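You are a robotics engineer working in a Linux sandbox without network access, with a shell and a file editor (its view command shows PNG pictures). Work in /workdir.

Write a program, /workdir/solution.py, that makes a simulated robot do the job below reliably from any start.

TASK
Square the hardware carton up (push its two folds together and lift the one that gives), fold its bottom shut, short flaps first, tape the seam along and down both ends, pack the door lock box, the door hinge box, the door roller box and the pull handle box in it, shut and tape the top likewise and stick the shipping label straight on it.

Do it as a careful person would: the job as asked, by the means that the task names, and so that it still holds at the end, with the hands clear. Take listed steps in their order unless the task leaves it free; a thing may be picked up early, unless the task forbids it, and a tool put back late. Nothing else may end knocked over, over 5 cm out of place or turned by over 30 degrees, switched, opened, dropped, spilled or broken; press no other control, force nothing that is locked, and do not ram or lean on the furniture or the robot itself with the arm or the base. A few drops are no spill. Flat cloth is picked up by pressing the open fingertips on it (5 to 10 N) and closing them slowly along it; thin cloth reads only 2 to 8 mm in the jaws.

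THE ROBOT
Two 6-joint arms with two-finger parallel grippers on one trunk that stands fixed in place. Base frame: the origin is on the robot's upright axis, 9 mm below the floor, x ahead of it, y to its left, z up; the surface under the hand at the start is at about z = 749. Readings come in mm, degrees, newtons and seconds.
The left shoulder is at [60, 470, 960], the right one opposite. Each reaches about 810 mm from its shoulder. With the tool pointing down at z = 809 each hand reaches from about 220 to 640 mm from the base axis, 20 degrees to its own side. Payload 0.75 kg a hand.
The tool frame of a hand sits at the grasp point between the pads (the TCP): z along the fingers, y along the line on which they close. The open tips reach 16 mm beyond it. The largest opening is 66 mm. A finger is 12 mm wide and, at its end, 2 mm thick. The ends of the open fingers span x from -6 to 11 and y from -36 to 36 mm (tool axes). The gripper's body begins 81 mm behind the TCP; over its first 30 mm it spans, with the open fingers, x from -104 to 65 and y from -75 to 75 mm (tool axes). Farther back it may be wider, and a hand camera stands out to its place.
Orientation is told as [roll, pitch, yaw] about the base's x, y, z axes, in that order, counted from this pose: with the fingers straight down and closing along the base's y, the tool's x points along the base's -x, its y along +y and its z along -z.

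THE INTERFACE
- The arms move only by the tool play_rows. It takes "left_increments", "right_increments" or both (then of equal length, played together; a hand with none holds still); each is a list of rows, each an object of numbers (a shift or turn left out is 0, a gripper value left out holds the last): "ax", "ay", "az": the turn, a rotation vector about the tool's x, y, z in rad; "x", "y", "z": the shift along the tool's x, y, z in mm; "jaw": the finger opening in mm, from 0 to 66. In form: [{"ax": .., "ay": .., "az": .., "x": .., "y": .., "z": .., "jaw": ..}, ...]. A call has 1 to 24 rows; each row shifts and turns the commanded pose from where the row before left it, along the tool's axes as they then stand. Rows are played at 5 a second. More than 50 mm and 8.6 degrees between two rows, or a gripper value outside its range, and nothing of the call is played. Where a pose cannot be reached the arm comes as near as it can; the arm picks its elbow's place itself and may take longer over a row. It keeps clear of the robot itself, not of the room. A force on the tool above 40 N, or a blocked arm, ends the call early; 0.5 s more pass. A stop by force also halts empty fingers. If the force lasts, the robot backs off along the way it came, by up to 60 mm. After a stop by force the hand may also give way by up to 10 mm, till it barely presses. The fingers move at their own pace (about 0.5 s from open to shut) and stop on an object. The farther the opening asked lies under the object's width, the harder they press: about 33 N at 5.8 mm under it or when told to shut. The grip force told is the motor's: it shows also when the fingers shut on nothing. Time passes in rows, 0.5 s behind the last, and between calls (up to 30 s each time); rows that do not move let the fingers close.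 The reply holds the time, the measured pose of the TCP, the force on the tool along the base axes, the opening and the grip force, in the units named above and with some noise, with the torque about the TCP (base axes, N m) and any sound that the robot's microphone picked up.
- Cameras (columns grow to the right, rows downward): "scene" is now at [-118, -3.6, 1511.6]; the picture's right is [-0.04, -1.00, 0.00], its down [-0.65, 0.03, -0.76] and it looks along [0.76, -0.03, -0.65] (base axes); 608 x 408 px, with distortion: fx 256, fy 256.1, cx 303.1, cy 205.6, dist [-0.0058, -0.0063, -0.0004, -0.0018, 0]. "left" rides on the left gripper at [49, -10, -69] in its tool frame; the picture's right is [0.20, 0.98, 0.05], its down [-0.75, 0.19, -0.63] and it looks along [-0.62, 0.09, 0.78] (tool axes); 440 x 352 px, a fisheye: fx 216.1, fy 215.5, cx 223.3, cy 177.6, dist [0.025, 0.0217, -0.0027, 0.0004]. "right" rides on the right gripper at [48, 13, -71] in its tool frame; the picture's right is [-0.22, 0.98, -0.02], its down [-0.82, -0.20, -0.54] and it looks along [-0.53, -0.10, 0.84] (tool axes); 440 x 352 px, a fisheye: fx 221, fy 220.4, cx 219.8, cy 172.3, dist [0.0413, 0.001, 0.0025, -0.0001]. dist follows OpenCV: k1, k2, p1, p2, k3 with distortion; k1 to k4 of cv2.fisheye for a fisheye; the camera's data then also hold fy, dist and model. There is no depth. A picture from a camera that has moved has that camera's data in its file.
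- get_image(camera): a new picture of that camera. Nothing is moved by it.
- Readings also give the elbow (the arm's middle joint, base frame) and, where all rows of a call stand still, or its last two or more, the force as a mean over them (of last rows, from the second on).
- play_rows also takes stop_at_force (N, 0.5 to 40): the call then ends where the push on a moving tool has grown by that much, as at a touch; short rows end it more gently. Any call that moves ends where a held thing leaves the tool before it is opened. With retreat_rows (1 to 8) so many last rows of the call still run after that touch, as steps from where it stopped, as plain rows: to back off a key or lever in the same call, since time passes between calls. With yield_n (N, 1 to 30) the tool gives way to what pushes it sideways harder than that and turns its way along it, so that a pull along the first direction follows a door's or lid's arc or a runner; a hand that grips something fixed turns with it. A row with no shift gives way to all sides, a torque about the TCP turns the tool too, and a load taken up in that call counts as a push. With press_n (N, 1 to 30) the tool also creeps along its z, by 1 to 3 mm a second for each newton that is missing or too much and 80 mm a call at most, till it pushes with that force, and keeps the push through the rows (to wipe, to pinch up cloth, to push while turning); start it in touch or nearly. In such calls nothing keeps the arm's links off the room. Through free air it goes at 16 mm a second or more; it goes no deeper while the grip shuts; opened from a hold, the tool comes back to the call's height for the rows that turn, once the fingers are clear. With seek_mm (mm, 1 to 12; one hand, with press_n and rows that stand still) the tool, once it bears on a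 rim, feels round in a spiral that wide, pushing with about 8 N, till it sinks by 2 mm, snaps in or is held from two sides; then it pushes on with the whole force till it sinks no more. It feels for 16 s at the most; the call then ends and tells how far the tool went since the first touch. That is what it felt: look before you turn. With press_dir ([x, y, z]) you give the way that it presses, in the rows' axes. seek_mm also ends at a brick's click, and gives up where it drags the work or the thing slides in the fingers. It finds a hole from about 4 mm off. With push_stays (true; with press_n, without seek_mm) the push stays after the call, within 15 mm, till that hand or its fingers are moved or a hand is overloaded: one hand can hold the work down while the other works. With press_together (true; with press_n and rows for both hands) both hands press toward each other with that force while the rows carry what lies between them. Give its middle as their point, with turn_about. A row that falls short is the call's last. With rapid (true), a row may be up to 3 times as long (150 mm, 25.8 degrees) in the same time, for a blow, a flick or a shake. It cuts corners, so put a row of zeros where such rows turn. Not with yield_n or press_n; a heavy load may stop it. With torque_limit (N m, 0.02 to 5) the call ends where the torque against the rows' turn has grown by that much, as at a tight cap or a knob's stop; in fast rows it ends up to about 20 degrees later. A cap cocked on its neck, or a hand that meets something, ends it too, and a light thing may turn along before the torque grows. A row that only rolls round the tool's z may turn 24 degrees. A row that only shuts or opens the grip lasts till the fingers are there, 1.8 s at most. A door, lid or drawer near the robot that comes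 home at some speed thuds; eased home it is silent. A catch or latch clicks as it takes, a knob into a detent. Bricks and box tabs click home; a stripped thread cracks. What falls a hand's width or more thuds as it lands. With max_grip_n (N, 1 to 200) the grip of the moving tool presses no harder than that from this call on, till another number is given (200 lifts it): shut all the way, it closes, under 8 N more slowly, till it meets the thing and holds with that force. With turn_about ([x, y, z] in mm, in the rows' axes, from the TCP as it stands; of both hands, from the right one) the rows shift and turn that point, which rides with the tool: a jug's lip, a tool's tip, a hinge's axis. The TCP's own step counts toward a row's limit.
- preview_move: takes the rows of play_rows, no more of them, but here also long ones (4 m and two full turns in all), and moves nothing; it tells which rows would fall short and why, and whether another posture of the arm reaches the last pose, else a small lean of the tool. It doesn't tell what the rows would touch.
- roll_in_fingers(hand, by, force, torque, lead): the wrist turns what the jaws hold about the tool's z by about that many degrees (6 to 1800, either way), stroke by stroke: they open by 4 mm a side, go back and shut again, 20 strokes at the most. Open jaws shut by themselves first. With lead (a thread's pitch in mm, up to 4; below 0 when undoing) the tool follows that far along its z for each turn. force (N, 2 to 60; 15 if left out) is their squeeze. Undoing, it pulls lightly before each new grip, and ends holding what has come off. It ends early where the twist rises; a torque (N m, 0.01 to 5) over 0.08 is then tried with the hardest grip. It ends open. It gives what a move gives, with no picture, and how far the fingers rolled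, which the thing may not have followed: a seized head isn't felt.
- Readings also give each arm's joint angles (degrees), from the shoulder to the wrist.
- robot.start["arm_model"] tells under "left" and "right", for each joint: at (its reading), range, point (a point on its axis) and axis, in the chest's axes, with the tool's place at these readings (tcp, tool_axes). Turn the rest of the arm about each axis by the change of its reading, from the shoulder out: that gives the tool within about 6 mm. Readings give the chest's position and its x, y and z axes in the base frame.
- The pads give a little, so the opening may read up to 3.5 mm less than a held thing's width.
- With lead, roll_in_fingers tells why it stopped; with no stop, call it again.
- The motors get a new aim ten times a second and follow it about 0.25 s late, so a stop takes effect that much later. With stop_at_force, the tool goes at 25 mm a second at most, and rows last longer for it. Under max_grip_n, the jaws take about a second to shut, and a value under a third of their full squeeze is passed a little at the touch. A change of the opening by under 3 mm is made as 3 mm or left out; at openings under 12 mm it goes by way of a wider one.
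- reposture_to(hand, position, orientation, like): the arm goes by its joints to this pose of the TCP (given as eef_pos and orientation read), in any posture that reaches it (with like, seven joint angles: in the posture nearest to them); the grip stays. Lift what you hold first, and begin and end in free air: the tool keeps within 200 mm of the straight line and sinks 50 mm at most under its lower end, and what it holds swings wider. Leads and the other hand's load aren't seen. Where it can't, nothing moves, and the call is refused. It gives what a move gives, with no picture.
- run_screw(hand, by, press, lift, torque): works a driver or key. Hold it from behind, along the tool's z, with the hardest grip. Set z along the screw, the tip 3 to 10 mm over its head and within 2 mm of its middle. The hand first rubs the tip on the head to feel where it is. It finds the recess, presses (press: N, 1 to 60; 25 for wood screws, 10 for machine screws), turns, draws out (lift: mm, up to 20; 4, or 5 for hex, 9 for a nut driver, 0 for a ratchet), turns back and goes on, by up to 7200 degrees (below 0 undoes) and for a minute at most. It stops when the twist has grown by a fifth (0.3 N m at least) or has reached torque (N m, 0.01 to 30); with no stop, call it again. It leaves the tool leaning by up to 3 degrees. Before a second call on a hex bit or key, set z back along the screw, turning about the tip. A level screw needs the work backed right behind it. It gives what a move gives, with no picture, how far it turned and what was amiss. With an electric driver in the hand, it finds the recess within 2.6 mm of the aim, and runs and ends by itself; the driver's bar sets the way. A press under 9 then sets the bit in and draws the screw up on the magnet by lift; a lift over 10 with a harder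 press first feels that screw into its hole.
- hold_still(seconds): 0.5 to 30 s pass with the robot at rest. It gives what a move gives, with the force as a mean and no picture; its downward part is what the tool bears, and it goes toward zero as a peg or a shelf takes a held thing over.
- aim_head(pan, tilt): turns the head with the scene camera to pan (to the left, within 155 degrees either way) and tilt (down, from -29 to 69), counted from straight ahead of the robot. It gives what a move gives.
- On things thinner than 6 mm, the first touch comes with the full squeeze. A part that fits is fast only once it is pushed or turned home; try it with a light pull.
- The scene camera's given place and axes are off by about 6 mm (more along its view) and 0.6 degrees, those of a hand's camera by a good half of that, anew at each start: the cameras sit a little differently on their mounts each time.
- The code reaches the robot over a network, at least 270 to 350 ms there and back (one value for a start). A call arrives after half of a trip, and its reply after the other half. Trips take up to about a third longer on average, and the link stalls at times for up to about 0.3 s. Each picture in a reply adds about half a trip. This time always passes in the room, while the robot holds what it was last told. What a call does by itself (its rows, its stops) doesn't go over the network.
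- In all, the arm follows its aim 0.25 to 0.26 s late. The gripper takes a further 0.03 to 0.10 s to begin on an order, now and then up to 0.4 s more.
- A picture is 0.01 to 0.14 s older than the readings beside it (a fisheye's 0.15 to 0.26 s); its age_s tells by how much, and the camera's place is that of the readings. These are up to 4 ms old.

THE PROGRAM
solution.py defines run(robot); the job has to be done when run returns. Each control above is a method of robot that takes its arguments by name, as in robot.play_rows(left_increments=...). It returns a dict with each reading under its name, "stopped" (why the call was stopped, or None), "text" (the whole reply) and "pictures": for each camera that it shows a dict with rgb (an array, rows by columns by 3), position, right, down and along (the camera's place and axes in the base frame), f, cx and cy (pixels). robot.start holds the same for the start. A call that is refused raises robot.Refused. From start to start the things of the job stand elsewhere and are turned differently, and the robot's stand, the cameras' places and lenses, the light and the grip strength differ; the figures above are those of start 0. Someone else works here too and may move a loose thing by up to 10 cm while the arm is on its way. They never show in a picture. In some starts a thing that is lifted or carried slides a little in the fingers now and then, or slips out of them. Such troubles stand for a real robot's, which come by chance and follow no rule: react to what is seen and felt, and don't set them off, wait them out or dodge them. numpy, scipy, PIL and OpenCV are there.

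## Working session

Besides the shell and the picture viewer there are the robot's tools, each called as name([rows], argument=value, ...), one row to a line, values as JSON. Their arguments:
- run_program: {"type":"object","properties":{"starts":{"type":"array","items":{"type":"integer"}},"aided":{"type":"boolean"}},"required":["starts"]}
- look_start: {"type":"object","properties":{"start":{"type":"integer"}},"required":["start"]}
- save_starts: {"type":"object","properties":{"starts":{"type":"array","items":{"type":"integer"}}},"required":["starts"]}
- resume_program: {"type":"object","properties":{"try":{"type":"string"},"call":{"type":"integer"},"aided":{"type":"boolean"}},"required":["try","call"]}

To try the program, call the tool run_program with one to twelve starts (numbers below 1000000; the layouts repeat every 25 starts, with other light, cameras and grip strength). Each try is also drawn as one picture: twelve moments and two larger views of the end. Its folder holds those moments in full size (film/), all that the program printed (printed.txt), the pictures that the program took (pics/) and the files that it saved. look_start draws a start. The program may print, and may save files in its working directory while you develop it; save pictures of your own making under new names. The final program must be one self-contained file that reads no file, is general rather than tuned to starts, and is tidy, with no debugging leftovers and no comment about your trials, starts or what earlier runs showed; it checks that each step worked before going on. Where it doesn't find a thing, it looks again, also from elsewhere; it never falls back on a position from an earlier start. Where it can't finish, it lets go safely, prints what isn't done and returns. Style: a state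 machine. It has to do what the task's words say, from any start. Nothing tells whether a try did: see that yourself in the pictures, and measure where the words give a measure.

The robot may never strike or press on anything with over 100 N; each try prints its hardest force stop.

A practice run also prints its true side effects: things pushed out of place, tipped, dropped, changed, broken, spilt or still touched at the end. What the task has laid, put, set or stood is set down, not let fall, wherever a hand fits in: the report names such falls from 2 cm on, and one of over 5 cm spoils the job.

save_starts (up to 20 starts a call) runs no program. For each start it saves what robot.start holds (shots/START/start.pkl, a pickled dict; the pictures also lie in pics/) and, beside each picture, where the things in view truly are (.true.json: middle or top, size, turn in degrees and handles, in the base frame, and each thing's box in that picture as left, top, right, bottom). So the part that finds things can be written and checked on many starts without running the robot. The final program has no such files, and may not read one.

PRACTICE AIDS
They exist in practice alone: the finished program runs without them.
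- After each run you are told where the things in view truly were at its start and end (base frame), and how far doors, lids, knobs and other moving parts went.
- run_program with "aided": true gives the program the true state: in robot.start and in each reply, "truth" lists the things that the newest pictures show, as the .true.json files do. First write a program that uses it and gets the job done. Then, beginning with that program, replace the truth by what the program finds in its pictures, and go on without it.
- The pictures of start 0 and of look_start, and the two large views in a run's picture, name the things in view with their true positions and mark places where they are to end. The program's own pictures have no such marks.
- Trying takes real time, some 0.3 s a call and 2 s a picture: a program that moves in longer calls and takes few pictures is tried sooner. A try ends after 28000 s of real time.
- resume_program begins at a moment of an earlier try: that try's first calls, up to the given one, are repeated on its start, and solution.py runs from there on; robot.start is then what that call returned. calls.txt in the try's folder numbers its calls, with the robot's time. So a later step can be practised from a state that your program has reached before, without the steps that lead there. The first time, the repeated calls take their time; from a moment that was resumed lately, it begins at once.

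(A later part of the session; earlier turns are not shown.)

```bash
cd /workdir && cat src/f_paths.py
```

```text
# ------------------------------------------------------------------------------------------------------- paths

SIDES = {LEFT: 1, RIGHT: -1}
EDGE, TAIL = (LENGTH + CARD) / 2, 50    # the ends of the seam, and the length of the tape on each end wall


def watching(point, heading, distance=340, pitch=40):
    """The aim from which a hand's camera sees a point just below the fingers."""
    R = pointing(heading, pitch + 15)
    return Aim(point - distance * pointing(heading, pitch)[:, 2] - R @ (49, 0, -70), R, OPEN)


def sliding(flat, goal, pitch):
    """Both hands press on the flat carton and take it along."""
    turn, paths = wrap(goal.yaw - flat.yaw), {}
    for hand, side in SIDES.items():
        R = pointing(-55 * side, pitch)
        points = [flat.p + (goal.p - flat.p) * t + 90 * level(90 * side + turn * (t - 0.5)) + 7 * UP for t in (0, 0.5, 1)]
        pull = 1.8 * unit(points[2] - points[0]) - 7 * UP
        paths[hand] = [tip_at(points[0] + 50 * UP, R), tip_at(points[0] + 8 * UP, R),
                       tip_at(points[0], R, force=-7 * UP, rows=3), tip_at(points[0], R, force=pull),
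                       *(tip_at(point, R, force=pull, speed=60) for point in points[1:]),
                       tip_at(points[2], R, force=-7 * UP, rows=2), tip_at(points[2] + 50 * UP, R, rows=3)]
    return paths


def squaring(flat, angle):
    """The left hand holds the lower layer at its edge; the right pushes the other fold toward it and lifts it.

    Returns the paths that take hold, that bend the creases to `angle`, and that let go.
    """
    front = Spot(flat.at(-WIDTH / 2, 0, 0), flat.yaw)

    def holding(y, z, force=0, **more):
        return tip_at(front.at(25, y, z), pointing(flat.yaw + 90, 45, 90), 0, -force * UP, **more)

    def lifting(a, radius=143, z=1.5, push=4, **more):
        R = pointing(np.interp(a, (70, 140), (flat.yaw + 180, 86)), np.interp(a, (25, 110), (65, 30)), 90)
        return pad_at(front.at(105 + radius * cos(a), 0, z + radius * sin(a)), R, UP, OPEN,
                      -push * max(0, cos(a)) * flat.x, **more)

    take = {LEFT: [holding(-145, 50), holding(-145, 6), holding(-114, 6, speed=40), holding(-114, 3, 12, rows=4)],
            RIGHT: [lifting(0, 175, 60, 0), lifting(0, 175, 8, 0), None, lifting(0, 172, 1, 0), lifting(0, 147, 1, speed=30)]}
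    bend = {RIGHT: [lifting(a, speed=90) for a in (5, 10, 20, *range(30, int(angle), 15), angle)]}
    leave = {RIGHT: [lifting(a, radius, push=0) for a, radius in ((120, 148), (105, 155), (90, 165), (75, 200), (60, 260))],
             LEFT: [None] * 4 + [holding(-150, 35)]}
    return take, bend, leave


def standing_up(tube, skew, goal, slant, swing):
    """The left hand pinches the upper bottom flap of the lying tube and stands it on its top flaps."""
    upper_wall = WIDTH / 2 * vec(-sin(skew), 0, cos(skew))
    grip = np.array([[-cos(slant), 0, sin(slant)], [sin(slant), 0, cos(slant)], [0, 1, 0]])

    def holding(t, back=0, jaw=0, lift=0, **more):
        R = about_z(tube.yaw + wrap(goal.yaw - tube.yaw) * t + swing * sin(180 * t)) @ about_x(-90 * t)
        p = tube.p + (goal.p - tube.p) * t
        p[2] = tube.p[2] + (upper_wall[2] + CARD / 2) * cos(90 * t) + OPEN_END * sin(90 * t) + lift
        return Aim(p + R @ (upper_wall + (-0.3 * slant, -107, 0) - back * grip[:, 2]), R @ grip, jaw, **more)

    take = [holding(0, 70, 40), holding(0, 0, 40, speed=60), holding(0, rows=4)]
    carry = [*(holding(t, lift=45 - 25 * t, speed=90) for t in np.linspace(0, 1, 8)), holding(1, speed=30)]
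    return take, carry, [holding(1, 0, 40, rows=3), holding(1, 60, 40, 30)]


def pinching_long_flaps(carton, skew, jaw=0, up=0, shear=0, **more):
    """Each hand has the upright long flap on its side between its fingers."""
    across = level(carton.yaw + 90 + skew)
    return {hand: tip_at(carton.at(-50 * side, 0, OPEN_END - 30 + up) + side * WIDTH / 2 * across,
                         pointing(carton.yaw + 90 - 90 * side, 80), jaw, -side * shear * carton.x, **more)
            for hand, side in SIDES.items()}


def truing(carton, skew, goal):
    """Sheared past square, the creases spring back to it. The carton is moved to the goal on the way."""
    past = float(np.clip(-0.8 * skew, -14, 14))
    return together([pinching_long_flaps(carton, skew, 50, 60), pinching_long_flaps(carton, skew, 50, speed=60),
                     pinching_long_flaps(carton, skew, rows=4), pinching_long_flaps(goal, past, 0, 4, past / 10, rows=8, speed=40),
                     pinching_long_flaps(goal, past, 0, 4, past / 10, rows=10), pinching_long_flaps(goal, 0, rows=5),
                     pinching_long_flaps(goal, 0, 50, rows=4), pinching_long_flaps(goal, 0, 50, 60)])


def on_short_flap(carton, hand, angle, force=0, out=0, up=0):
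    """The inner fingertip lies on the outside of the short flap on that hand's side, which is folded by `angle`."""
    side = SIDES[hand]
    inward = side * carton.x * cos(angle) - UP * sin(angle)
    radius, aside, steepest, leans = (38, 18, 88, (48, 22, 12, 8)) if hand == RIGHT else (46, 2, 62, (0, 0, 0, 0))
    point = carton.at(-side * (LENGTH / 2 + out - radius * sin(angle)), aside, SHORT_HINGE + radius * cos(angle) + up) - 3 * inward
    R = pointing(carton.yaw + 90 - 90 * side, np.interp(angle, (0, 110), (44, steepest)), 90)
    R = from_rotvec(np.interp(angle, (0, 60, 90, 130), leans) * carton.x) @ R
    jaw = np.interp(angle, (10, 60, 105, 135, 150), (0, OPEN, OPEN, 34, 22)) * (hand == RIGHT)
    return pad_at(point, R, -side * carton.x, jaw, force * (inward if angle < 90 else -UP))


def shutting_short_flap(carton, hand):
    """The paths that fold a short flap and that ease off, while the other hand backs the wall opposite.

    The left hand stays on its flap. The right one pinches its flap toward the wall, so that it stays down by itself.
    """
    other = OTHER[hand]
    on_flap = functools.partial(on_short_flap, carton, hand)
    above, beside, backing = (on_short_flap(carton, other, 0, 0, out, up) for out, up in ((26, 20), (14, -48), (0, -48)))
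    fold = [on_flap(0), *(on_flap(angle, 4 + angle / 40) for angle in range(15, 106, 15))]
    if hand == LEFT:
        fold, ease = [*fold[:-1], on_flap(100, 7)], [on_flap(95, 2)]
    else:
        fold += [on_flap(120, 6).but(jaw=OPEN), on_flap(135, 5).but(jaw=50), on_flap(148, 4).but(rows=3)]
        ease = [on_flap(135, 2), on_flap(115, 1), on_flap(90), on_flap(90, up=20), on_flap(0, out=-30, up=60)]
    inward = SIDES[other] * carton.x
    return ({hand: [on_flap(0, 0, 26, 20), on_flap(0, 0, 14), *fold],
             other: [above, beside.but(speed=100), *(backing.but(force=max(0, -aim.force @ inward) * inward) for aim in fold)]},
            {hand: ease, other: [None, None, beside, above] if hand == RIGHT else [beside, above]})


def facing(carton, hand):
    """The carton's frame as a hand meets it: y leads from the long wall on that hand's side to the other."""
    return carton.turned(180 * (hand == LEFT))


def over_long_flap(carton, hand, angle, force=0, up=0, beyond=16, push=(0, 0)):
    """The shut fingers lie across the edge of the long flap on that hand's side, their tips `beyond` it."""
    own = facing(carton, hand)
    edge = own.at(25, FLAP * sin(angle) - WIDTH / 2, SHUT_END + 1 + FLAP * cos(angle) + up)
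    heading, pitch = own.yaw + np.interp(angle, (45, 90), (115, 108)), np.interp(angle, (0, 50, 75, 90), (12, 22, 22, 21))
    return tip_at(edge + beyond * pointing(heading, pitch - 20)[:, 2], pointing(heading, pitch, -90 * SIDES[hand]), 0,
                  push[0] * own.x + push[1] * own.y - force * UP)


def shutting_long_flap(carton, hand, angle=0):
    """The path that folds a long flap half way, from the angle at which it stands, and the one that shuts it."""
    begin = [over_long_flap(carton, hand, 0, up=25, beyond=-25), over_long_flap(carton, hand, 0, up=12).but(speed=100),
             *(over_long_flap(carton, hand, fold, 7, push=(0, 1)) for fold in (3, 15, 30, 45))]
    if angle > 25:
        begin = [over_long_flap(carton, hand, 30, up=30), over_long_flap(carton, hand, 35, up=8), begin[-1]]
    return begin, [over_long_flap(carton, hand, fold, force) for fold, force in ((60, 6), (75, 6), (90, 12))]


def on_top(carton, hand, x, y, force=0, up=0, push=0, **more):
    """The shut fingers lie flat on the carton, from that hand's side, and push it along the seam."""
    own = facing(carton, hand)
    return tip_at(own.at(x, y, SHUT_END + 1 + up), pointing(own.yaw + 110, 21 if force > 8 else 24, -90 * SIDES[hand]), 0,
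                  push * own.x - force * UP, **more)


def rocking_off(aim, heel):
    """Pressed hard, a fingertip digs into the card. It comes free as the fingers rock back on a point `heel` behind it."""
    along = level(heading_of(aim.R[:, 2]))
    pivot, turn = aim.p + TIP * aim.R[:, 2] - heel * along, from_rotvec(math.degrees(6 / heel) * np.cross(along, UP))
    rocked = aim.but(p=pivot + turn @ (aim.p - pivot), R=turn @ aim.R, force=-5 * UP, rows=5)
    return [rocked, rocked.shifted(2 * UP, rows=2), rocked.shifted(20 * UP)]

class GunHold(namedtuple("GunHold", "p R")):
    """The pose of the gun in the tool frame."""

    def aim(self, roller, R, force=(0, 0, 0), **more):
        """The handle gives between the pads, so the hand turns further by as much."""
        tool = R @ self.R.T
        across = R[:, 1] @ (force + GUN_WEIGHT * (1 - GUN_MASS_CENTRE[0] / GUN_GRIP[0]) * UP)
        give = from_rotvec(np.clip(GUN_GIVE * across * abs(across), -6, 6) * R[:, 2])
        return Aim(roller - tool @ self.p, give @ tool, 0, np.r_[force, np.cross(tool @ self.p / 1000, force)], **more)

    def slipped(self, along, across, turn):
        """The hold after the handle has slid and turned between the pads."""
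        R = self.R @ about_y(turn)
        return GunHold(self.p + self.R @ (GUN_GRIP + (along, 0, across)) - R @ GUN_GRIP, R)

    def outline(self):
        return self.p + GUN_HEAD @ self.R.T


SWIVEL, GUN_GIVE = 40, 0.3      # degrees; degrees per squared newton across the roller
GUN_HOLD = GunHold(TIP * UP - about_z(180) @ about_y(SWIVEL - 180) @ GUN_GRIP, about_z(180) @ about_y(SWIVEL - 180))


def raising_gun(gun, steepness):
    """The handle is raised about the nose. It swivels between the pads, which then hold it over a greater length."""
    nose = vec(0, 0, -GUN_THICKNESS / 2)
    return [tip_at(gun.world(nose + about_y(steepness * t) @ (GUN_GRIP - nose) + ROLLER_RADIUS * sin(steepness * t) * UP),
                   pointing(gun.yaw, 90 + (steepness - SWIVEL) * t, 180)) for t in np.linspace(0, 1, 5)]


def rolling(carton, hold, x, drop, face, slope, force=0, away=0, lift=0, **more):
    """The roller bears on the seam's line at x, `drop` below the top: on the first wall (-90), the top or the last (90).

    The handle leads, `slope` off the upright.
    """
    way = facing(carton, LEFT)
    normal = way.x * sin(face) + UP * cos(face)
    R = np.c_[-way.x * sin(slope) - UP * cos(slope), -way.x * cos(slope) + UP * sin(slope), way.y]
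    return hold.aim(way.at(x, 0, SHUT_END - drop) + (ROLLER_RADIUS + away) * normal, R,
                    lift * UP - force * normal, **more)


class Taping(namedtuple("Taping", "carton hold")):
    """The legs of the gun's path: up the first wall, along the top and down the last wall."""

    def roll(self, *numbers, **more):
        return rolling(*self, *numbers, **more)

    def approach(self):
        return [self.roll(-EDGE, -50, -90, 20, away=25), self.roll(-EDGE, TAIL, -90, 8, away=20, speed=80)]

    def stick(self, force):
        return [self.roll(-EDGE, TAIL, -90, 6), self.roll(-EDGE, TAIL - 3, -90, 6, force, rows=3),
                self.roll(-EDGE, TAIL - 9, -90, 6, force, rows=2)]

    def climb(self, force):
        return [self.roll(-EDGE, 8, -90, 8, force, lift=2), self.roll(-EDGE, -12, -90, 12, 1, lift=3),
                self.roll(6 - EDGE, -3, 0, 15, lift=2, rows=3), self.roll(16 - EDGE, 0, 0, 15, rows=2)]

    def begin_top(self):
        return [self.roll(22 - EDGE, 0, 0, 15, 5, rows=2), self.roll(-55, 0, 0, 20, 7)]

    def cross_top(self):
        return [self.roll(EDGE - 14, 0, 0, 43, 4.5, speed=40), self.roll(EDGE, 0, 45, 47, 2.5, rows=3)]

    def clear_edge(self, away):
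        return [self.roll(EDGE, 0, 70, 49, away=away, rows=2), self.roll(EDGE, 7, 90, 51, away=away, lift=-1, rows=3)]

    def descend(self, force):
        return [self.roll(EDGE, 7, 90, 51, force, rows=3), self.roll(EDGE, TAIL - 5, 90, 54, force)]

    def cut(self):
        return [self.roll(EDGE, TAIL, 90, 36, 2), self.roll(EDGE, TAIL, 90, 28, away=30), self.roll(EDGE, -30, 90, 0, away=40),
                self.roll(EDGE, -90, 90, -10, away=20)]

    def whole(self):
        return [*self.approach(), *self.stick(4), *self.climb(4), *self.begin_top(), *self.cross_top(), *self.descend(3.5), *self.cut()]


def clasping(carton, force=0, out=0, roll=0, pitch=13, **more):
    """The fingertips of both hands bear on the long walls of the carton, which is turned over by `roll`."""
    turn, aims = from_rotvec(roll * carton.y), {}
    for hand, twist, jaw in ((LEFT, 0, OPEN), (RIGHT, -90, 0)):
        own = facing(carton, hand)
        aims[hand] = tip_at(own.at(0, -(WIDTH + CARD) / 2 - out, 0) - 20 * turn @ UP,
                            turn @ pointing(own.yaw + 90, pitch * cos(roll), twist), jaw, force * own.y, **more)
    return aims


def shifting(carton, goal, weight):
    """The open fingers of both hands straddle opposite corners of the carton and slide it to the goal."""
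    def straddling(hand, t, out=0, force=0, drag=0, **more):
        own = facing(carton.toward(goal, t), hand)
        inward = level(own.yaw + 135)
        return tip_at(own.at(EDGE, -(WIDTH + CARD) / 2, 20) + (22 - out) * inward, pointing(own.yaw + 135, 35), 48,
                      force * inward + drag, **more)

    paths = {}
    for hand in HANDS:
        at = functools.partial(straddling, hand)
        pull = 0.2 * weight * unit(at(1).p - at(0).p)
        paths[hand] = [at(0, 60), at(0, 12), at(0, speed=30), at(0, 0, 4, rows=3), at(0, 0, 4, pull, rows=2),
                       *(at(t, 0, 4, pull, speed=40, rows=2) for t in (0.5, 1, 1)), at(1, rows=3), at(1, 60)]
    return paths


def turning_over(carton, goal):
    """The paths that clasp the carton, that turn it over and set it down at the goal, and that let go."""
    high = goal.raised(185 - SHUT_END)
    take = [clasping(carton, out=50), clasping(carton, out=12), clasping(carton, speed=30), clasping(carton, 4, rows=4)]
    turn = [clasping(carton.raised(30), 4), *(clasping(high, 4, roll=roll) for roll in range(0, 181, 20)),
            clasping(goal.raised(20), 4, roll=180), clasping(goal, 3, 0, 180, 20, speed=25)]
    return together(take), together(turn), together([clasping(goal, 0, 0, 180, 22, rows=4), clasping(goal, 0, 35, 180, 32)])


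def at_long_flaps(carton, face, angle, force=0, away=0, up=0, **more):
    """Both long flaps are folded by `angle`. Shut fingers push on their outer face (1), or open ones hook the inner (-1)."""
    aims = {}
    for hand, side in SIDES.items():
        own = facing(carton, hand)
        push, along = face * (own.y * cos(angle) - UP * sin(angle)), own.y * sin(angle) + UP * cos(angle)
        pitch, jaw = (40, 0) if face > 0 else (72 + 0.8 * angle, 56)
        R = pointing(own.yaw + 90, pitch, -90 * side) @ about_y(20 * (hand == RIGHT))
        point = own.at(0, -WIDTH / 2, LONG_HINGE + up) + FLAP * along + 18 * (-along if face > 0 else R[:, 2])
        aims[hand] = pad_at(point - (3 + away) * push, R, push, jaw, force * push, **more)
    return aims


def spreading(carton):
    """The paths that bend both long flaps outward, and that let go."""
    bend = [at_long_flaps(carton, -1, 0, away=22, up=60), at_long_flaps(carton, -1, 0, away=18, speed=80),
            *(at_long_flaps(carton, -1, -angle, min(5, angle / 5)) for angle in range(0, 51, 10))]
    leave = [at_long_flaps(carton, -1, -30), at_long_flaps(carton, -1, -18), at_long_flaps(carton, -1, -18, up=50)]
    return together(bend), together(leave)


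def raising_long_flap(carton, hand):
    steps = [at_long_flaps(carton, 1, -35, away=25, up=40), at_long_flaps(carton, 1, -35, away=15, up=10),
             *(at_long_flaps(carton, 1, angle, force) for angle, force in ((-25, 0), (-10, 3), (9, 4))),
             at_long_flaps(carton, 1, 9, 4, rows=10), at_long_flaps(carton, 1, -5), at_long_flaps(carton, 1, -5, away=25, up=20)]
    return [step[hand] for step in steps]


def gripping(box, R, depth, jaw, back=0, **more):
    """The fingertips are `depth` below the top of the box, either side of it."""
    return tip_at(box.spot.at(0, 0, box.height - depth) - back * R[:, 2], R, jaw, **more)


def lowering(carton, box, lateral, base, depth):
    """Takes a box down into the carton. The hand leans toward the middle to clear the flaps."""
    lean = math.copysign(6 if base else 14, lateral)
    tilt = from_rotvec(lean * carton.x)
    inner = math.copysign(box.width / 2, lateral)
    tips = (carton.at(STACK_X, lateral - inner, 2 * CARD - SHUT_END + base) + tilt @ (inner * carton.y + (box.height - depth) * UP))
    down = tip_at(tips, tilt @ pointing(carton.yaw, 90))
    return [tip_at(carton.at(STACK_X, 0, OPEN_END + 45), from_rotvec(-12 * carton.x) @ pointing(carton.yaw, 90)),
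            tip_at(carton.at(STACK_X, lateral / 2, 85), from_rotvec(lean / 2 * carton.x) @ pointing(carton.yaw, 90)),
            down.shifted(45 * UP), down.shifted(10 * UP, speed=50), down]


def held_corners(box, depth):
    return [vec(x * box.length, y * box.width, TIP + box.height - depth) for x in (-0.5, 0.5) for y in (-0.5, 0.5)]


def together(steps):
    """Turns a list of steps, each with aims for some hands, into a path for each hand."""
    return {hand: [step.get(hand) for step in steps] for hand in HANDS if any(hand in step for step in steps)}


def joined(stages):
    """The paths of the first stage's hands through all the stages."""
    return {hand: [aim for stage in stages for aim in stage.get(hand, []) if aim] for hand in stages[0]}


def all_work(place):
    """The paths of the work on the carton where it stands at this place, each with the points that the hand carries."""
    upright, upended, box = place.raised(SHUT_END), place.raised(OPEN_END), Block(place, *BOXES["door lock box"][1])
    work = [truing(upended, 0, upended), joined(turning_over(upended, upright)), joined(spreading(upright)),
            {hand: raising_long_flap(upright, hand) for hand in HANDS},
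            *({LEFT: lowering(upright, box, lateral, 0, 0)} for lateral, _ in STACKS.values())]
    for carton in (upright, upended):
        work += [joined(shutting_short_flap(carton, hand)) for hand in HANDS]
        work += [{hand: sum(shutting_long_flap(carton, hand), []) for hand in HANDS}]
    return [*((paths, ()) for paths in work),
            *(({RIGHT: Taping(carton, GUN_HOLD).whole()}, GUN_HOLD.outline()) for carton in (upright, upended))]


class LabelGrip(namedtuple("LabelGrip", "slant tilt roll depth aside", defaults=(12, 0))):
    """One finger is over the label's near end and one under it. They point `slant` off its length, and `tilt` down."""

    def at(self, label, angle=0, jaw=0, back=0, up=0, **more):
        """The label stands at `angle` on its far end."""
        free, heading = LABEL_LENGTH - self.depth, label.yaw + self.slant
        point = label.at(LABEL_LENGTH / 2 - free * cos(angle), self.aside, free * sin(angle) + up) - back * level(heading)
        return tip_at(point, from_rotvec(self.tilt * label.y) @ pointing(heading, 0, self.roll), jaw, **more)

    def outline(self, droop=0):
        """The label's corners in the tool frame."""
        corners = (LABEL_SHAPE + (LABEL_LENGTH / 2 - self.depth, -self.aside, 0)) @ about_y(droop).T
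        return TIP * UP + corners @ pointing(self.slant, 0, self.roll)

    def showing(self, point):
        """The label hangs about a point, with its face toward the left hand's camera."""
        hanging = self._replace(tilt=65).at(Spot(point, 75))
        return {RIGHT: [hanging.but(p=point - hanging.R @ self.outline().mean(0))], LEFT: [watching(point, -85, 230, 35)]}

    def taking(self, label):
        return [self.at(label, 0, 26, 40, 50), self.at(label, 0, 26, 32), self.at(label, 0, 26, speed=40),
                self.at(label, 0, 26, rows=2), self.at(label, rows=4), self.at(label, 15, speed=40),
                self.at(label, 30, speed=40), self.at(label, 30, up=60)]

    def laying(self, place):
        return [self.at(place, 35, up=50), *(self.at(place, angle, speed=35) for angle in (35, 18, 4))]

    def leaving(self, place):
        return [self.at(place, 4, 12, up=6, rows=4), self.at(place, 4, 12, 32, 6, speed=20), self.at(place, 4, 12, 40, 50)]


def label_place(carton):
    return Spot(carton.at(0, -30, SHUT_END + 1), carton.yaw)


def tacking(place):
    """A fingertip comes down on the label's far end."""
    return [tip_at(place.at(35, 0, up), pointing(place.yaw - 50, 45, -90), 0, -force * UP, rows=rows)
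            for up, force, rows in ((40, 0, 1), (10, 0, 1), (0, 6, 4))]


def smoothing(carton, label):
    """The left hand holds the carton while the right wipes over the whole label, from where it is tacked."""
    def wiping(x, y, force=5, up=0):
        return on_top(carton, RIGHT, *carton.local(label.at(x, y, 0))[:2], force, up)

    strokes = [wiping(x * (-1) ** i, y) for i, y in enumerate((0, -15, -30, 15, 30)) for x in (50, -50)]
    return {LEFT: [on_top(carton, LEFT, 0, -50, up=50), on_top(carton, LEFT, 0, -50, 10, rows=4)],
            RIGHT: [wiping(35, 0, 0, 50), wiping(35, 0, 0, 10), wiping(35, 0), *strokes]}
```

```bash
cd /workdir && cat src/z_harness.py; ls runs | tail -12; cat rg
```

```text
# ===================================================================== practice harness (not in the final program)
import pickle, time, traceback, builtins
np.set_printoptions(precision=1, suppress=True, linewidth=200)
LOG = open('log.txt', 'w'); DEV = dict(n=0, truth={}, seen=[], shots=[], states={})
def log(*a): builtins.print('\n', *a, file=LOG, flush=True, end='')
def add(*a): builtins.print(' ', *a, file=LOG, flush=True, end='')
def print(*a): log('>>', *a)
def I(v): return ','.join(str(int(round(x))) for x in np.ravel(v))
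def note(reply):
    if 'truth' in reply:
        DEV['seen'] = []
        for t in reply['truth']:
            k = t['name'].replace('hardware carton ', ''); DEV['truth'][k] = t; DEV['seen'].append(k)
def true_carton():
    T = {k: DEV['truth'][k] for k in DEV['seen']}; a = DEV.get('wall', 90)
    for k in ('left wall', 'right wall'): a = T[k]['now'] if k in T else a
    if 'back wall' in T: a = 180 - T['back wall']['now']
    DEV['wall'] = a; s = vec(cos(a), 0, sin(a)) * 76.8; o = -s; A = []; B = []
    mid = {'front': o, 'back': s, 'left': vec(-106.8, 0, 0), 'right': vec(106.8, 0, 0)}
    for k, t in T.items():
        w = k.split()
        if k == 'hardware carton': A += [o]; B += [t['centre']]
        elif w[-1] == 'wall': A += [mid[w[0]]]; B += [t['centre']]
        elif w[-1] == 'flap': A += [mid[w[0]] + vec(0, (1 if w[1] == 'top' else -1) * (47 if w[0] in ('left', 'right') else 50.5), 0)]; B += [t['pivot']]
    A = np.array(A); B = np.array(B, float)
    if len(A) < 3 or np.linalg.svd(A - A.mean(0))[1][1] < 40:
        t = T.get('hardware carton')
        if not t or 'inside' not in T: return None
        X = level(t['yaw']); N = level(t['yaw'] + 90); N = N * np.sign(N @ (vec(*T['inside']['top']) - t['centre'])) * sin(t['tilt']) + UP * cos(t['tilt'])
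        R = np.c_[X, np.cross(N, X), N]
        return vec(*t['centre']) - R @ o, R, a
    R = Rotation.align_vectors(B - B.mean(0), A - A.mean(0))[0].as_matrix()
    return B.mean(0) - R @ A.mean(0), R, a
def clog():
    t = true_carton()
    if t is None: return
    DEV['carton'] = t; fl = ''
    c, R, a = t; o = f"C {I(c)} y{atan2(R[1, 0], R[0, 0]):.0f} w{a:.0f}" + ("" if abs(R[2]).max() > .9995 else f" up{I(R[2] * 57)}")
    for k, t in sorted(DEV['truth'].items(), key=lambda kv: kv[0].split()[::-1]):
        if k.endswith('flap') and k in DEV['seen'] and abs(t['now'] - DEV.get(k, 0)) > 2.5: DEV[k] = t['now']; fl += f" {''.join(w[0] for w in k.split()[:2])}={t['now'] + .01:.0f}"
    now = np.r_[c, 100 * R.ravel(), 1.5 * a]
    if abs(now - DEV.get('last', 0)).max() > 3: add(o); DEV['last'] = now
    if fl: add(fl)
def true_gun(body):
    t = DEV['truth']['red tape gun']; c = vec(*t['centre']); v = vec(*t['handles'][0]) - c
    R = Rotation.align_vectors([v, -body.pose(RIGHT).R[:, 1]], [vec(-93.3, -17.3, 0), vec(0, 1, 0)], weights=[np.inf, 1])[0].as_matrix()
    return c - R @ GUN_MIDDLE, R
def glog(body):
    r, G = true_gun(body); t = body.pose(RIGHT); H = t.R.T @ G; c = DEV['job'].scene.carton
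    add(f"G{I(t.R.T @ (r - t.p))} a{atan2(H[0, 0], H[2, 0]):.0f}" + (f" R{I(Spot(DEV['carton'][0], c.yaw).local(r))}" if c and norm(r - c.p) < 300 else f" z{r[2]:.0f}"))
_call, _look, _step = Body.call, Body.look, Job.step
def call(self, control, **kw):
    DEV['n'] += 1; old = dict(DEV['truth']); reply = _call(self, control, **kw); note(reply)
    if control == 'play_rows':
        o = f"#{DEV['n']}"
        for h in HANDS:
            if h + '_increments' in kw:
                e = self.pose(h).p - self.aim(h).p; dq = abs(self.joints(h) - self.arms[h].q).max(); f = vec(*reply[h + '_ft_force'])
                o += f" |{h[0]} {I(self.tip(h))}" + (f" e{I(e)}" if norm(e) > 3 else '') + (f" dq{dq:.0f}" if dq > 8 else '') + (f" f{I(f)}" if norm(f) > 12 else '') + (f" g{self.gap(h):.1f}" if abs(self.gap(h) - self.arms[h].jaw) > 1.5 else '')
        log(o)
    if reply.get('stopped'): add('STOP', reply['stopped'][:110])
    for l in reply['text'].split('\n'):
        if l and control != 'get_image' and not any(k in l[:25] for k in ('eef_pos', 'orientation', 'ft_', 'mean force', 'finger_gap', 'grip_force', 'joint angles', 'elbow', 'joints allow', 'chest ', 'head pan', 'time_s', 'stops so far', 'stopped in')): add('<<' + l[:150] + '>>')
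    if control != 'get_image' or kw['camera'] == SCENE: clog()
    for k in DEV['seen']:
        t = DEV['truth'][k]
        if k == 'red tape gun' and 15 < self.gap(RIGHT) < 32 and self.arms[RIGHT].load and control == 'play_rows': glog(self)
        elif (k.endswith('box') or k in ('label feeder', 'red tape gun', 'shipping label')) and k in old and norm(vec(*t['centre']) - old[k]['centre']) > 3: add(f"[{k.split()[-2]} {I(t['centre'])} y{t['yaw']:.0f} t{t['tilt']:.0f}]")
    return reply
def look(self, *cams):
    views = _look(self, *cams); add('(' + ''.join(c[0] for c in cams) + f"{len(DEV['shots'])})")
    for v in views: DEV['shots'].append((v, dict(n=DEV['n'], state=DEV.get('state'), truth=dict(DEV['truth']), seen=list(DEV['seen']), carton=true_carton(), hands={h: (self.joints(h), self.gap(h)) for h in HANDS})))
    return views
def plain(o):
    if isinstance(o, tuple) and hasattr(o, '_fields'): return ('@nt', type(o).__name__, [plain(v) for v in o])
    if isinstance(o, (list, tuple, set)): return type(o)(plain(v) for v in o)
    if isinstance(o, dict): return {k: plain(v) for k, v in o.items() if k not in ('robot', 'readings')}
    if type(o).__name__ in globals() and hasattr(o, '__dict__') and not isinstance(o, Rotation): return ('@ob', type(o).__name__, plain(o.__dict__))
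    return o
def unplain(o):
    if isinstance(o, tuple) and o and isinstance(o[0], str) and o[0] == '@nt': return globals()[o[1]](*unplain(o[2]))
    if isinstance(o, tuple) and o and isinstance(o[0], str) and o[0] == '@ob': x = object.__new__(globals()[o[1]]); x.__dict__.update(unplain(o[2])); return x
    if isinstance(o, (list, tuple, set)): return type(o)(unplain(v) for v in o)
    if isinstance(o, dict): return {k: Counter(v) if k in ('visits', 'setbacks', 'sounds') else unplain(v) for k, v in o.items()}
    return o
class Enough(BaseException): pass
def step(self):
    DEV['state'] = self.state; DEV['states'][DEV['n']] = pickle.dumps((plain(self.__dict__), DEV['truth']))
    log(f"== {self.state} @{DEV['n']} t={self.body.readings['time_s']:.0f}")
    DEV['count'] = DEV.get('count', 0) + 1
    if self.state in UNTIL and DEV['count'] > 1: raise Enough
    _step(self)
Body.call, Body.look, Job.step = call, look, step
def watch_find(kind):
    f = getattr(Scene, 'find_' + kind)
    def g(self, *a, **k):
        r = f(self, *a, **k); T = DEV['truth']; t = None; more = ''
            s = r.spot if kind == 'box' else r
            if kind in ('carton', 'flat', 'tube'):
                c, R, w = DEV['carton']; t = Spot(c, heading_of(R[:, 0])); more = '' if kind == 'flat' else f" s{self.skew:.0f}" + (f" {I(self.flaps)}" if kind == 'carton' else '')
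            elif kind == 'gun': t = Spot(Spot(vec(*T['red tape gun']['centre']), T['red tape gun']['yaw']).world(-GUN_MIDDLE), T['red tape gun']['yaw'])
            elif kind == 'held_label': add(f"{{held {I(r)} agr{self.agreement:.2f}}}")
            elif kind == 'hold': add(f"{{hold {I(r.p)} a{atan2(r.R[0, 0], r.R[2, 0]):.0f}}}")
            else:
                x = T[a[0] if kind == 'box' else 'shipping label']; t = Spot(vec(*x['centre']), x['yaw'] + 90 * (kind != 'box'))

            if t: add(f"{{{kind} {I((s.p - t.p)[:2])} {wrap(s.yaw - t.yaw, 180):.0f}°{more}}}")
        return r
    setattr(Scene, 'find_' + kind, g)
for _k in ('carton', 'flat', 'tube', 'gun', 'hold', 'box', 'label', 'held_label', 'stuck_label'): watch_find(_k)
_cover = Scene.tape_cover
def cover(self, v): r = _cover(self, v); add(f"{{tape {I(100 * np.array(r))}}}"); return r
Scene.tape_cover = cover
def run(robot):
    note(robot.start); job = DEV['job'] = Job(robot)
    if RESUME:
        DEV['n'] = RESUME[0]; d, tr = pickle.loads(RESUME[1]); job.__dict__.update(unplain(d)); DEV['truth'] = {**tr, **DEV['truth']}
        job.body.robot, job.body.readings = robot, dict(robot.start); job.body.__dict__.setdefault('sounds', Counter()); job.state = STATE or job.state; job.scene.__dict__ = {**Scene().__dict__, **job.scene.__dict__}
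        if getattr(job.scene, 'bench_outline', None) is not None: job.scene.bench_edges = ConvexHull(job.scene.bench_outline[:, 0]).equations
    try: (extra if 'extra' in globals() else Job.run)(job)
    except Enough: pass
    except Exception: log(' / '.join(l.strip()[-110:] for l in traceback.format_exc().split('\n') if 'File' in l or l[:1].strip())[-200:][::1].replace('File "solution.py", line ', ''))
    finally:
        log(f"== end t={job.body.readings['time_s']:.0f} cpu={time.process_time():.0f}")
        for v, d in DEV['shots']: v.place(job.body.mounts[v.camera])
        pickle.dump([({k: plain(x) for k, x in v.__dict__.items() if k in ('camera', 'stance', 'arm', 'q', 'rgb', 'focal', 'centre', 'lens', 'fisheye', 'p', 'R', 'mount')}, d) for v, d in DEV['shots']], open('shots.pkl', 'wb'))
        DEV['states'][-1] = pickle.dumps((plain(job.__dict__), DEV['truth'])); pickle.dump(DEV['states'], open('states.pkl', 'wb'))
        if AWAY: robot.aim_head(pan=150, tilt=-20)
109_start20
109_start21
109_start22
109_start23
109_start24
109_start25
109_start26
109_start29
110_start23
111_start24
112_start24
113_start24
#!/usr/bin/env python3
"""rg RUN_startN from to [width] - log lines of a range of calls"""
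import sys,re
a=sys.argv; n=0
print('---',a[1])
for l in open(f'/workdir/runs/{a[1]}/log.txt'):
    m=re.match(r' *(?:#|== \w+ @)(\d+)',l); n=int(m[1]) if m else n
    if int(a[2])<=n<=int(a[3]) and '>> Setback' not in l: print(re.sub(r'STOP stopped in (row \d+ \(.).*?(\d+ N|blocked|left the).*?(?= C |$| \[)',r'STOP \1) \2',' '.join(l.split()))[:int(a[4]) if len(a)>4 else 190])
```

```bash
cd /workdir && ./tl 113_start24 198 235 200
```

```text
--- 113_start24
== take_gun @198 t=371
#199 |r 429,-449,883 C 357,-4,863 y-23 w87 bb=90 fb=90 lb=90 rb=90 ft=3
#200 |r 417,-519,854 (sr0) {gun -2,-1 -0°}
#203 |r 413,-518,834
#204 |r 411,-520,752 e-2,0,-3 g21.9
#205 |r 485,-490,896 e-1,-1,-4 g21.9 
#206 |r 485,-490,896 e-1,0,-4 g21.9
#207 |r 486,-490,938 g21.9 G121,34,156 a37 z778
== tape @207 t=394
#208 |r 530,-220,1126 e0,3,-6 g21.9 G120,35,157 a36 R163,-55,111
#209 |r 467,-30,1152 e0,5,0 g21.9 G119,35,157 a37 R142,52,106 (sr2) {hold 120,33,158 a38}
#212 |r 496,-52,1057 g21.9 G120,35,157 a37 R140,6,7
#213 |l 338,-6,915 e4,0,-2 |r 479,-45,1062 e-4,3,-2 g23.1 <<rip>> G123,13,159 a37 R122,1,11
#214 |r 433,-24,1117 e3,1,0 g21.9 <<rip>> G121,33,160 a36 R96,9,65
#215 |l 338,-6,915 e4,0,-2 |r 383,-8,1115 e2,-4,0 g21.9 <<rip, rip>> G123,32,157 a37 R56,-3,65
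#216 |l 381,50,915 G122,32,158 a37 R55,-1,65
#217 |l 381,50,915 |r 215,68,1089 g22.2 <<rip, rip, rip, rip>> G126,22,157 a38 R-61,-1,65
#218 |l 381,50,915 |r 163,91,1076 e14,-6,0 g21.9 G125,34,155 a38 R-101,-6,64
#219 |r 132,105,1050 g21.9 G127,34,154 a39 R-127,-3,44
#220 |r 141,99,1050 e5,-3,-3 g23.7 <<snap, rip>> G123,57,153 a38 R-121,-7,38
#221 |r 137,103,1008 e8,-2,0 g23.7 <<rip>> G124,57,151 a39 R-121,-8,1
#222 |r 291,36,1184 g21.9 <<snap>> G124,39,160 a37 R-148,6,141
#223 |l 388,63,975 e2,0,-3 G124,38,160 a37 R-147,2,141
== put_gun_back @223 t=448
#224 |r 499,-370,1115 g21.9 G125,36,159 a37 z975
#225 |r 486,-492,938 e1,-3,-2 g21.9 G125,36,159 a37 z775
#226 |r 489,-492,904 e3,-3,4 g21.9 G143,37,141 a45 z757
#227 |r 412,-520,755 g22.2 
#228 |r 412,-518,854 (sr4) {gun -3,-1 -0°}
== check_tape @230 t=467
#231 |l 322,7,1033 |r 643,-495,971
#234 |l 177,128,1001 e3,2,-1 |r 486,-159,1004 (slr6) {carton 1,-1 1° s0 87,98,87,104} {tape 92,100,100}
>> No one strip covers the seam and both ends; taping again.
```

```bash
cd /workdir && for r in 109_start20 109_start25 109_start26 109_start24 112_start24; do echo $r; grep -n "== tape" runs/$r/log.txt | head -3; done; grep -A14 "== tape" runs/109_start25/log.txt | sed 's/\[[a-z][^]]*\]//g; s/ f[0-9,-]* / /g; s/heard: //' | tr -s ' ' | cut -c1-170 | head -16
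```

```text
109_start20
100: == tape @183 t=365
226: == tape @363 t=786
109_start25
121: == tape @217 t=428
233: == tape @379 t=822
278: == tape @435 t=956
109_start26
87: == tape @156 t=311
210: == tape @332 t=714
109_start24
120: == tape @207 t=395
168: == tape @268 t=551
216: == tape @329 t=707
112_start24
10: == tape @207 t=394
 == tape @217 t=428
 #218 |r 457,-8,1163 e0,4,0 g21.8 G142,35,131 a47 R142,20,105 (sr104) {hold 143,33,132 a47}
 #221 |r 490,-25,1069 e0,0,4 g21.8 G143,34,132 a47 R143,8,7
 #222 |l 326,10,929 |r 474,-19,1072 g22.1 <<rip>> G143,22,134 a46 R121,5,11
 #223 |r 427,3,1127 e4,1,0 g21.8 <<rip>> G143,31,134 a46 R100,11,66
 #224 |l 325,9,929 |r 377,18,1125 e4,-3,1 g21.8 <<rip, rip>> G144,30,134 a46 R55,4,64
 #225 |l 369,71,928 G144,31,132 a47 R52,1,65
 #226 |r 207,88,1105 e2,0,3 g21.8 <<rip, rip, rip, rip>> G145,29,131 a47 R-69,2,65
 #227 |r 171,101,1099 e1,-2,2 g21.8 <<rip>> G145,30,132 a47 R-98,1,64
 #228 |l 369,71,928 |r 151,110,1087 e12,-5,1 g21.8 G145,31,132 a47 R-102,-2,64
 #229 |r 124,120,1059 g21.8 G145,31,132 a47 R-124,0,42
 #230 |r 128,117,1060 e1,-3,1 g22.1 <<rip>> G143,42,132 a47 R-120,-2,41
 #231 |r 124,120,1023 e4,-3,3 g22.4 <<rip>> G145,47,128 a48 R-121,-5,7
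 #232 |r 282,57,1197 e1,-1,3 g21.8 <<snap>> G143,36,135 a46 R-144,7,145
 #233 |l 372,84,989 bt=-1 G144,37,134 a46 R-146,4,145
--
```

```bash
cd /workdir && ls runs/113_start24 runs/113_start24/film; cat runs/113_start24/printed.txt | head; cat runs/113_start24/calls.txt | tail -25 | cut -c1-200
```

```text
runs/113_start24:
calls.txt
film
film.png
log.txt
pics
printed.txt
shots.pkl
solution.py
states.pkl

runs/113_start24/film:
00_370s.png
01_379s.png
02_379s.png
03_400s.png
04_405s.png
05_429s.png
06_429s.png
07_453s.png
08_468s.png
09_480s.png
10_480s.png
11_486s.png
214 415.4 s play_rows
215 418.5 s play_rows
216 423.2 s play_rows
217 429.0 s play_rows
218 432.3 s play_rows
219 434.6 s play_rows
220 436.4 s play_rows
221 438.9 s play_rows
222 444.2 s play_rows
223 447.6 s play_rows
224 453.3 s play_rows
225 456.7 s play_rows
226 458.6 s play_rows
227 463.3 s play_rows
228 467.2 s play_rows
229 467.6 s get_image
230 468.2 s get_image
231 471.8 s play_rows
232 473.4 s reposture_to
233 475.0 s reposture_to
234 479.8 s play_rows
235 480.1 s get_image
236 480.8 s get_image
237 481.4 s get_image
238 485.4 s aim_head
```

```bash
cd /workdir && grep -n -A16 "^def taping" runs/109_start25/solution.py; grep -n "GUN_GIVE" runs/109_start25/solution.py; cat src/b_arm.py | sed -n 1,190p | grep -n -A22 "def row_to"
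```

```text
1239:def taping(carton, hold):
1240-    """The paths up the first wall and onto the top, along the top and down the last wall, and that cut the tape."""
1241-    roll = functools.partial(rolling, carton, hold)
1242-    first = [roll(-EDGE, -50, -90, 20, away=25), roll(-EDGE, TAIL, -90, 8, away=20, speed=80), roll(-EDGE, TAIL, -90, 6),
1243-             roll(-EDGE, TAIL - 9, -90, 6, 3, rows=4), roll(-EDGE, 8, -90, 8, 3, lift=2),
1244-             roll(-EDGE, -12, -90, 12, 1, lift=3), roll(6 - EDGE, -3, 0, 15, lift=2, rows=3),
1245-             roll(16 - EDGE, 0, 0, 15, rows=2), roll(22 - EDGE, 0, 0, 15, 5, rows=2), roll(-55, 0, 0, 20, 7)]
1246-    rest = [roll(EDGE - 14, 0, 0, 43, 4), roll(EDGE, 0, 45, 47, 2, rows=3),
1247-            roll(EDGE, 10, 90, 51, 2.5, rows=3), roll(EDGE, TAIL - 6, 90, 54, 2.5)]
1248-    cut = [roll(EDGE, TAIL, 90, 36, 2), roll(EDGE, TAIL, 90, 28, away=30), roll(EDGE, -30, 90, 0, away=40),
1249-           roll(EDGE, -90, 90, -10, away=20)]
1250-    return first, rest, cut
1251-
1252-
1253-def clasping(carton, force=0, out=0, roll=0, pitch=13, **more):
1254-    """The fingertips of both hands bear on the long walls of the carton, which is turned over by `roll`."""
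1255-    turn, aims = from_rotvec(roll * carton.y), {}
1204:        give = from_rotvec(GUN_GIVE * (R[:, 1] @ force) * R[:, 2])
1216:SWIVEL, GUN_GIVE = 40, 0.9      # degrees; degrees per newton across the roller
173:    def row_to(self, q, wrench, jaw):
174-        """The next row. It aims beyond q by as much as the soft joints give to weight, friction and the wrench."""
175-        self.trend = np.clip(self.trend + (q - self.q) * 4, -1, 1)
176-        self.q, self.wrench = q, wrench
177-        if self.load:
178-            weight, centre, _ = self.load
179-            wrench = wrench + weight * np.r_[UP, np.cross(self.pose(q).R @ centre / 1000, UP)]
180-        jacobian, torques = self.statics(q + self.offsets)
181-        p, R = self.forward(q - SAG * torques + LAG * self.trend + jacobian.T @ wrench / STIFFNESS)
182-        sent_p, sent_R = self.sent
183-        shift, turn = sent_R.T @ (p - sent_p), to_rotvec(sent_R.T @ R)
184-        shift, turn = shift / max(1, norm(shift) / 49.5), turn / max(1, norm(turn) / 8.5)
185-        self.sent = sent_p + sent_R @ shift, sent_R @ from_rotvec(turn)
186-        row = dict(zip(("x", "y", "z", "ax", "ay", "az"), np.r_[shift, np.radians(turn)].tolist()))
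187-        if jaw is not None:
188-            self.jaw = row["jaw"] = float(jaw)
189-        return row
190-
```

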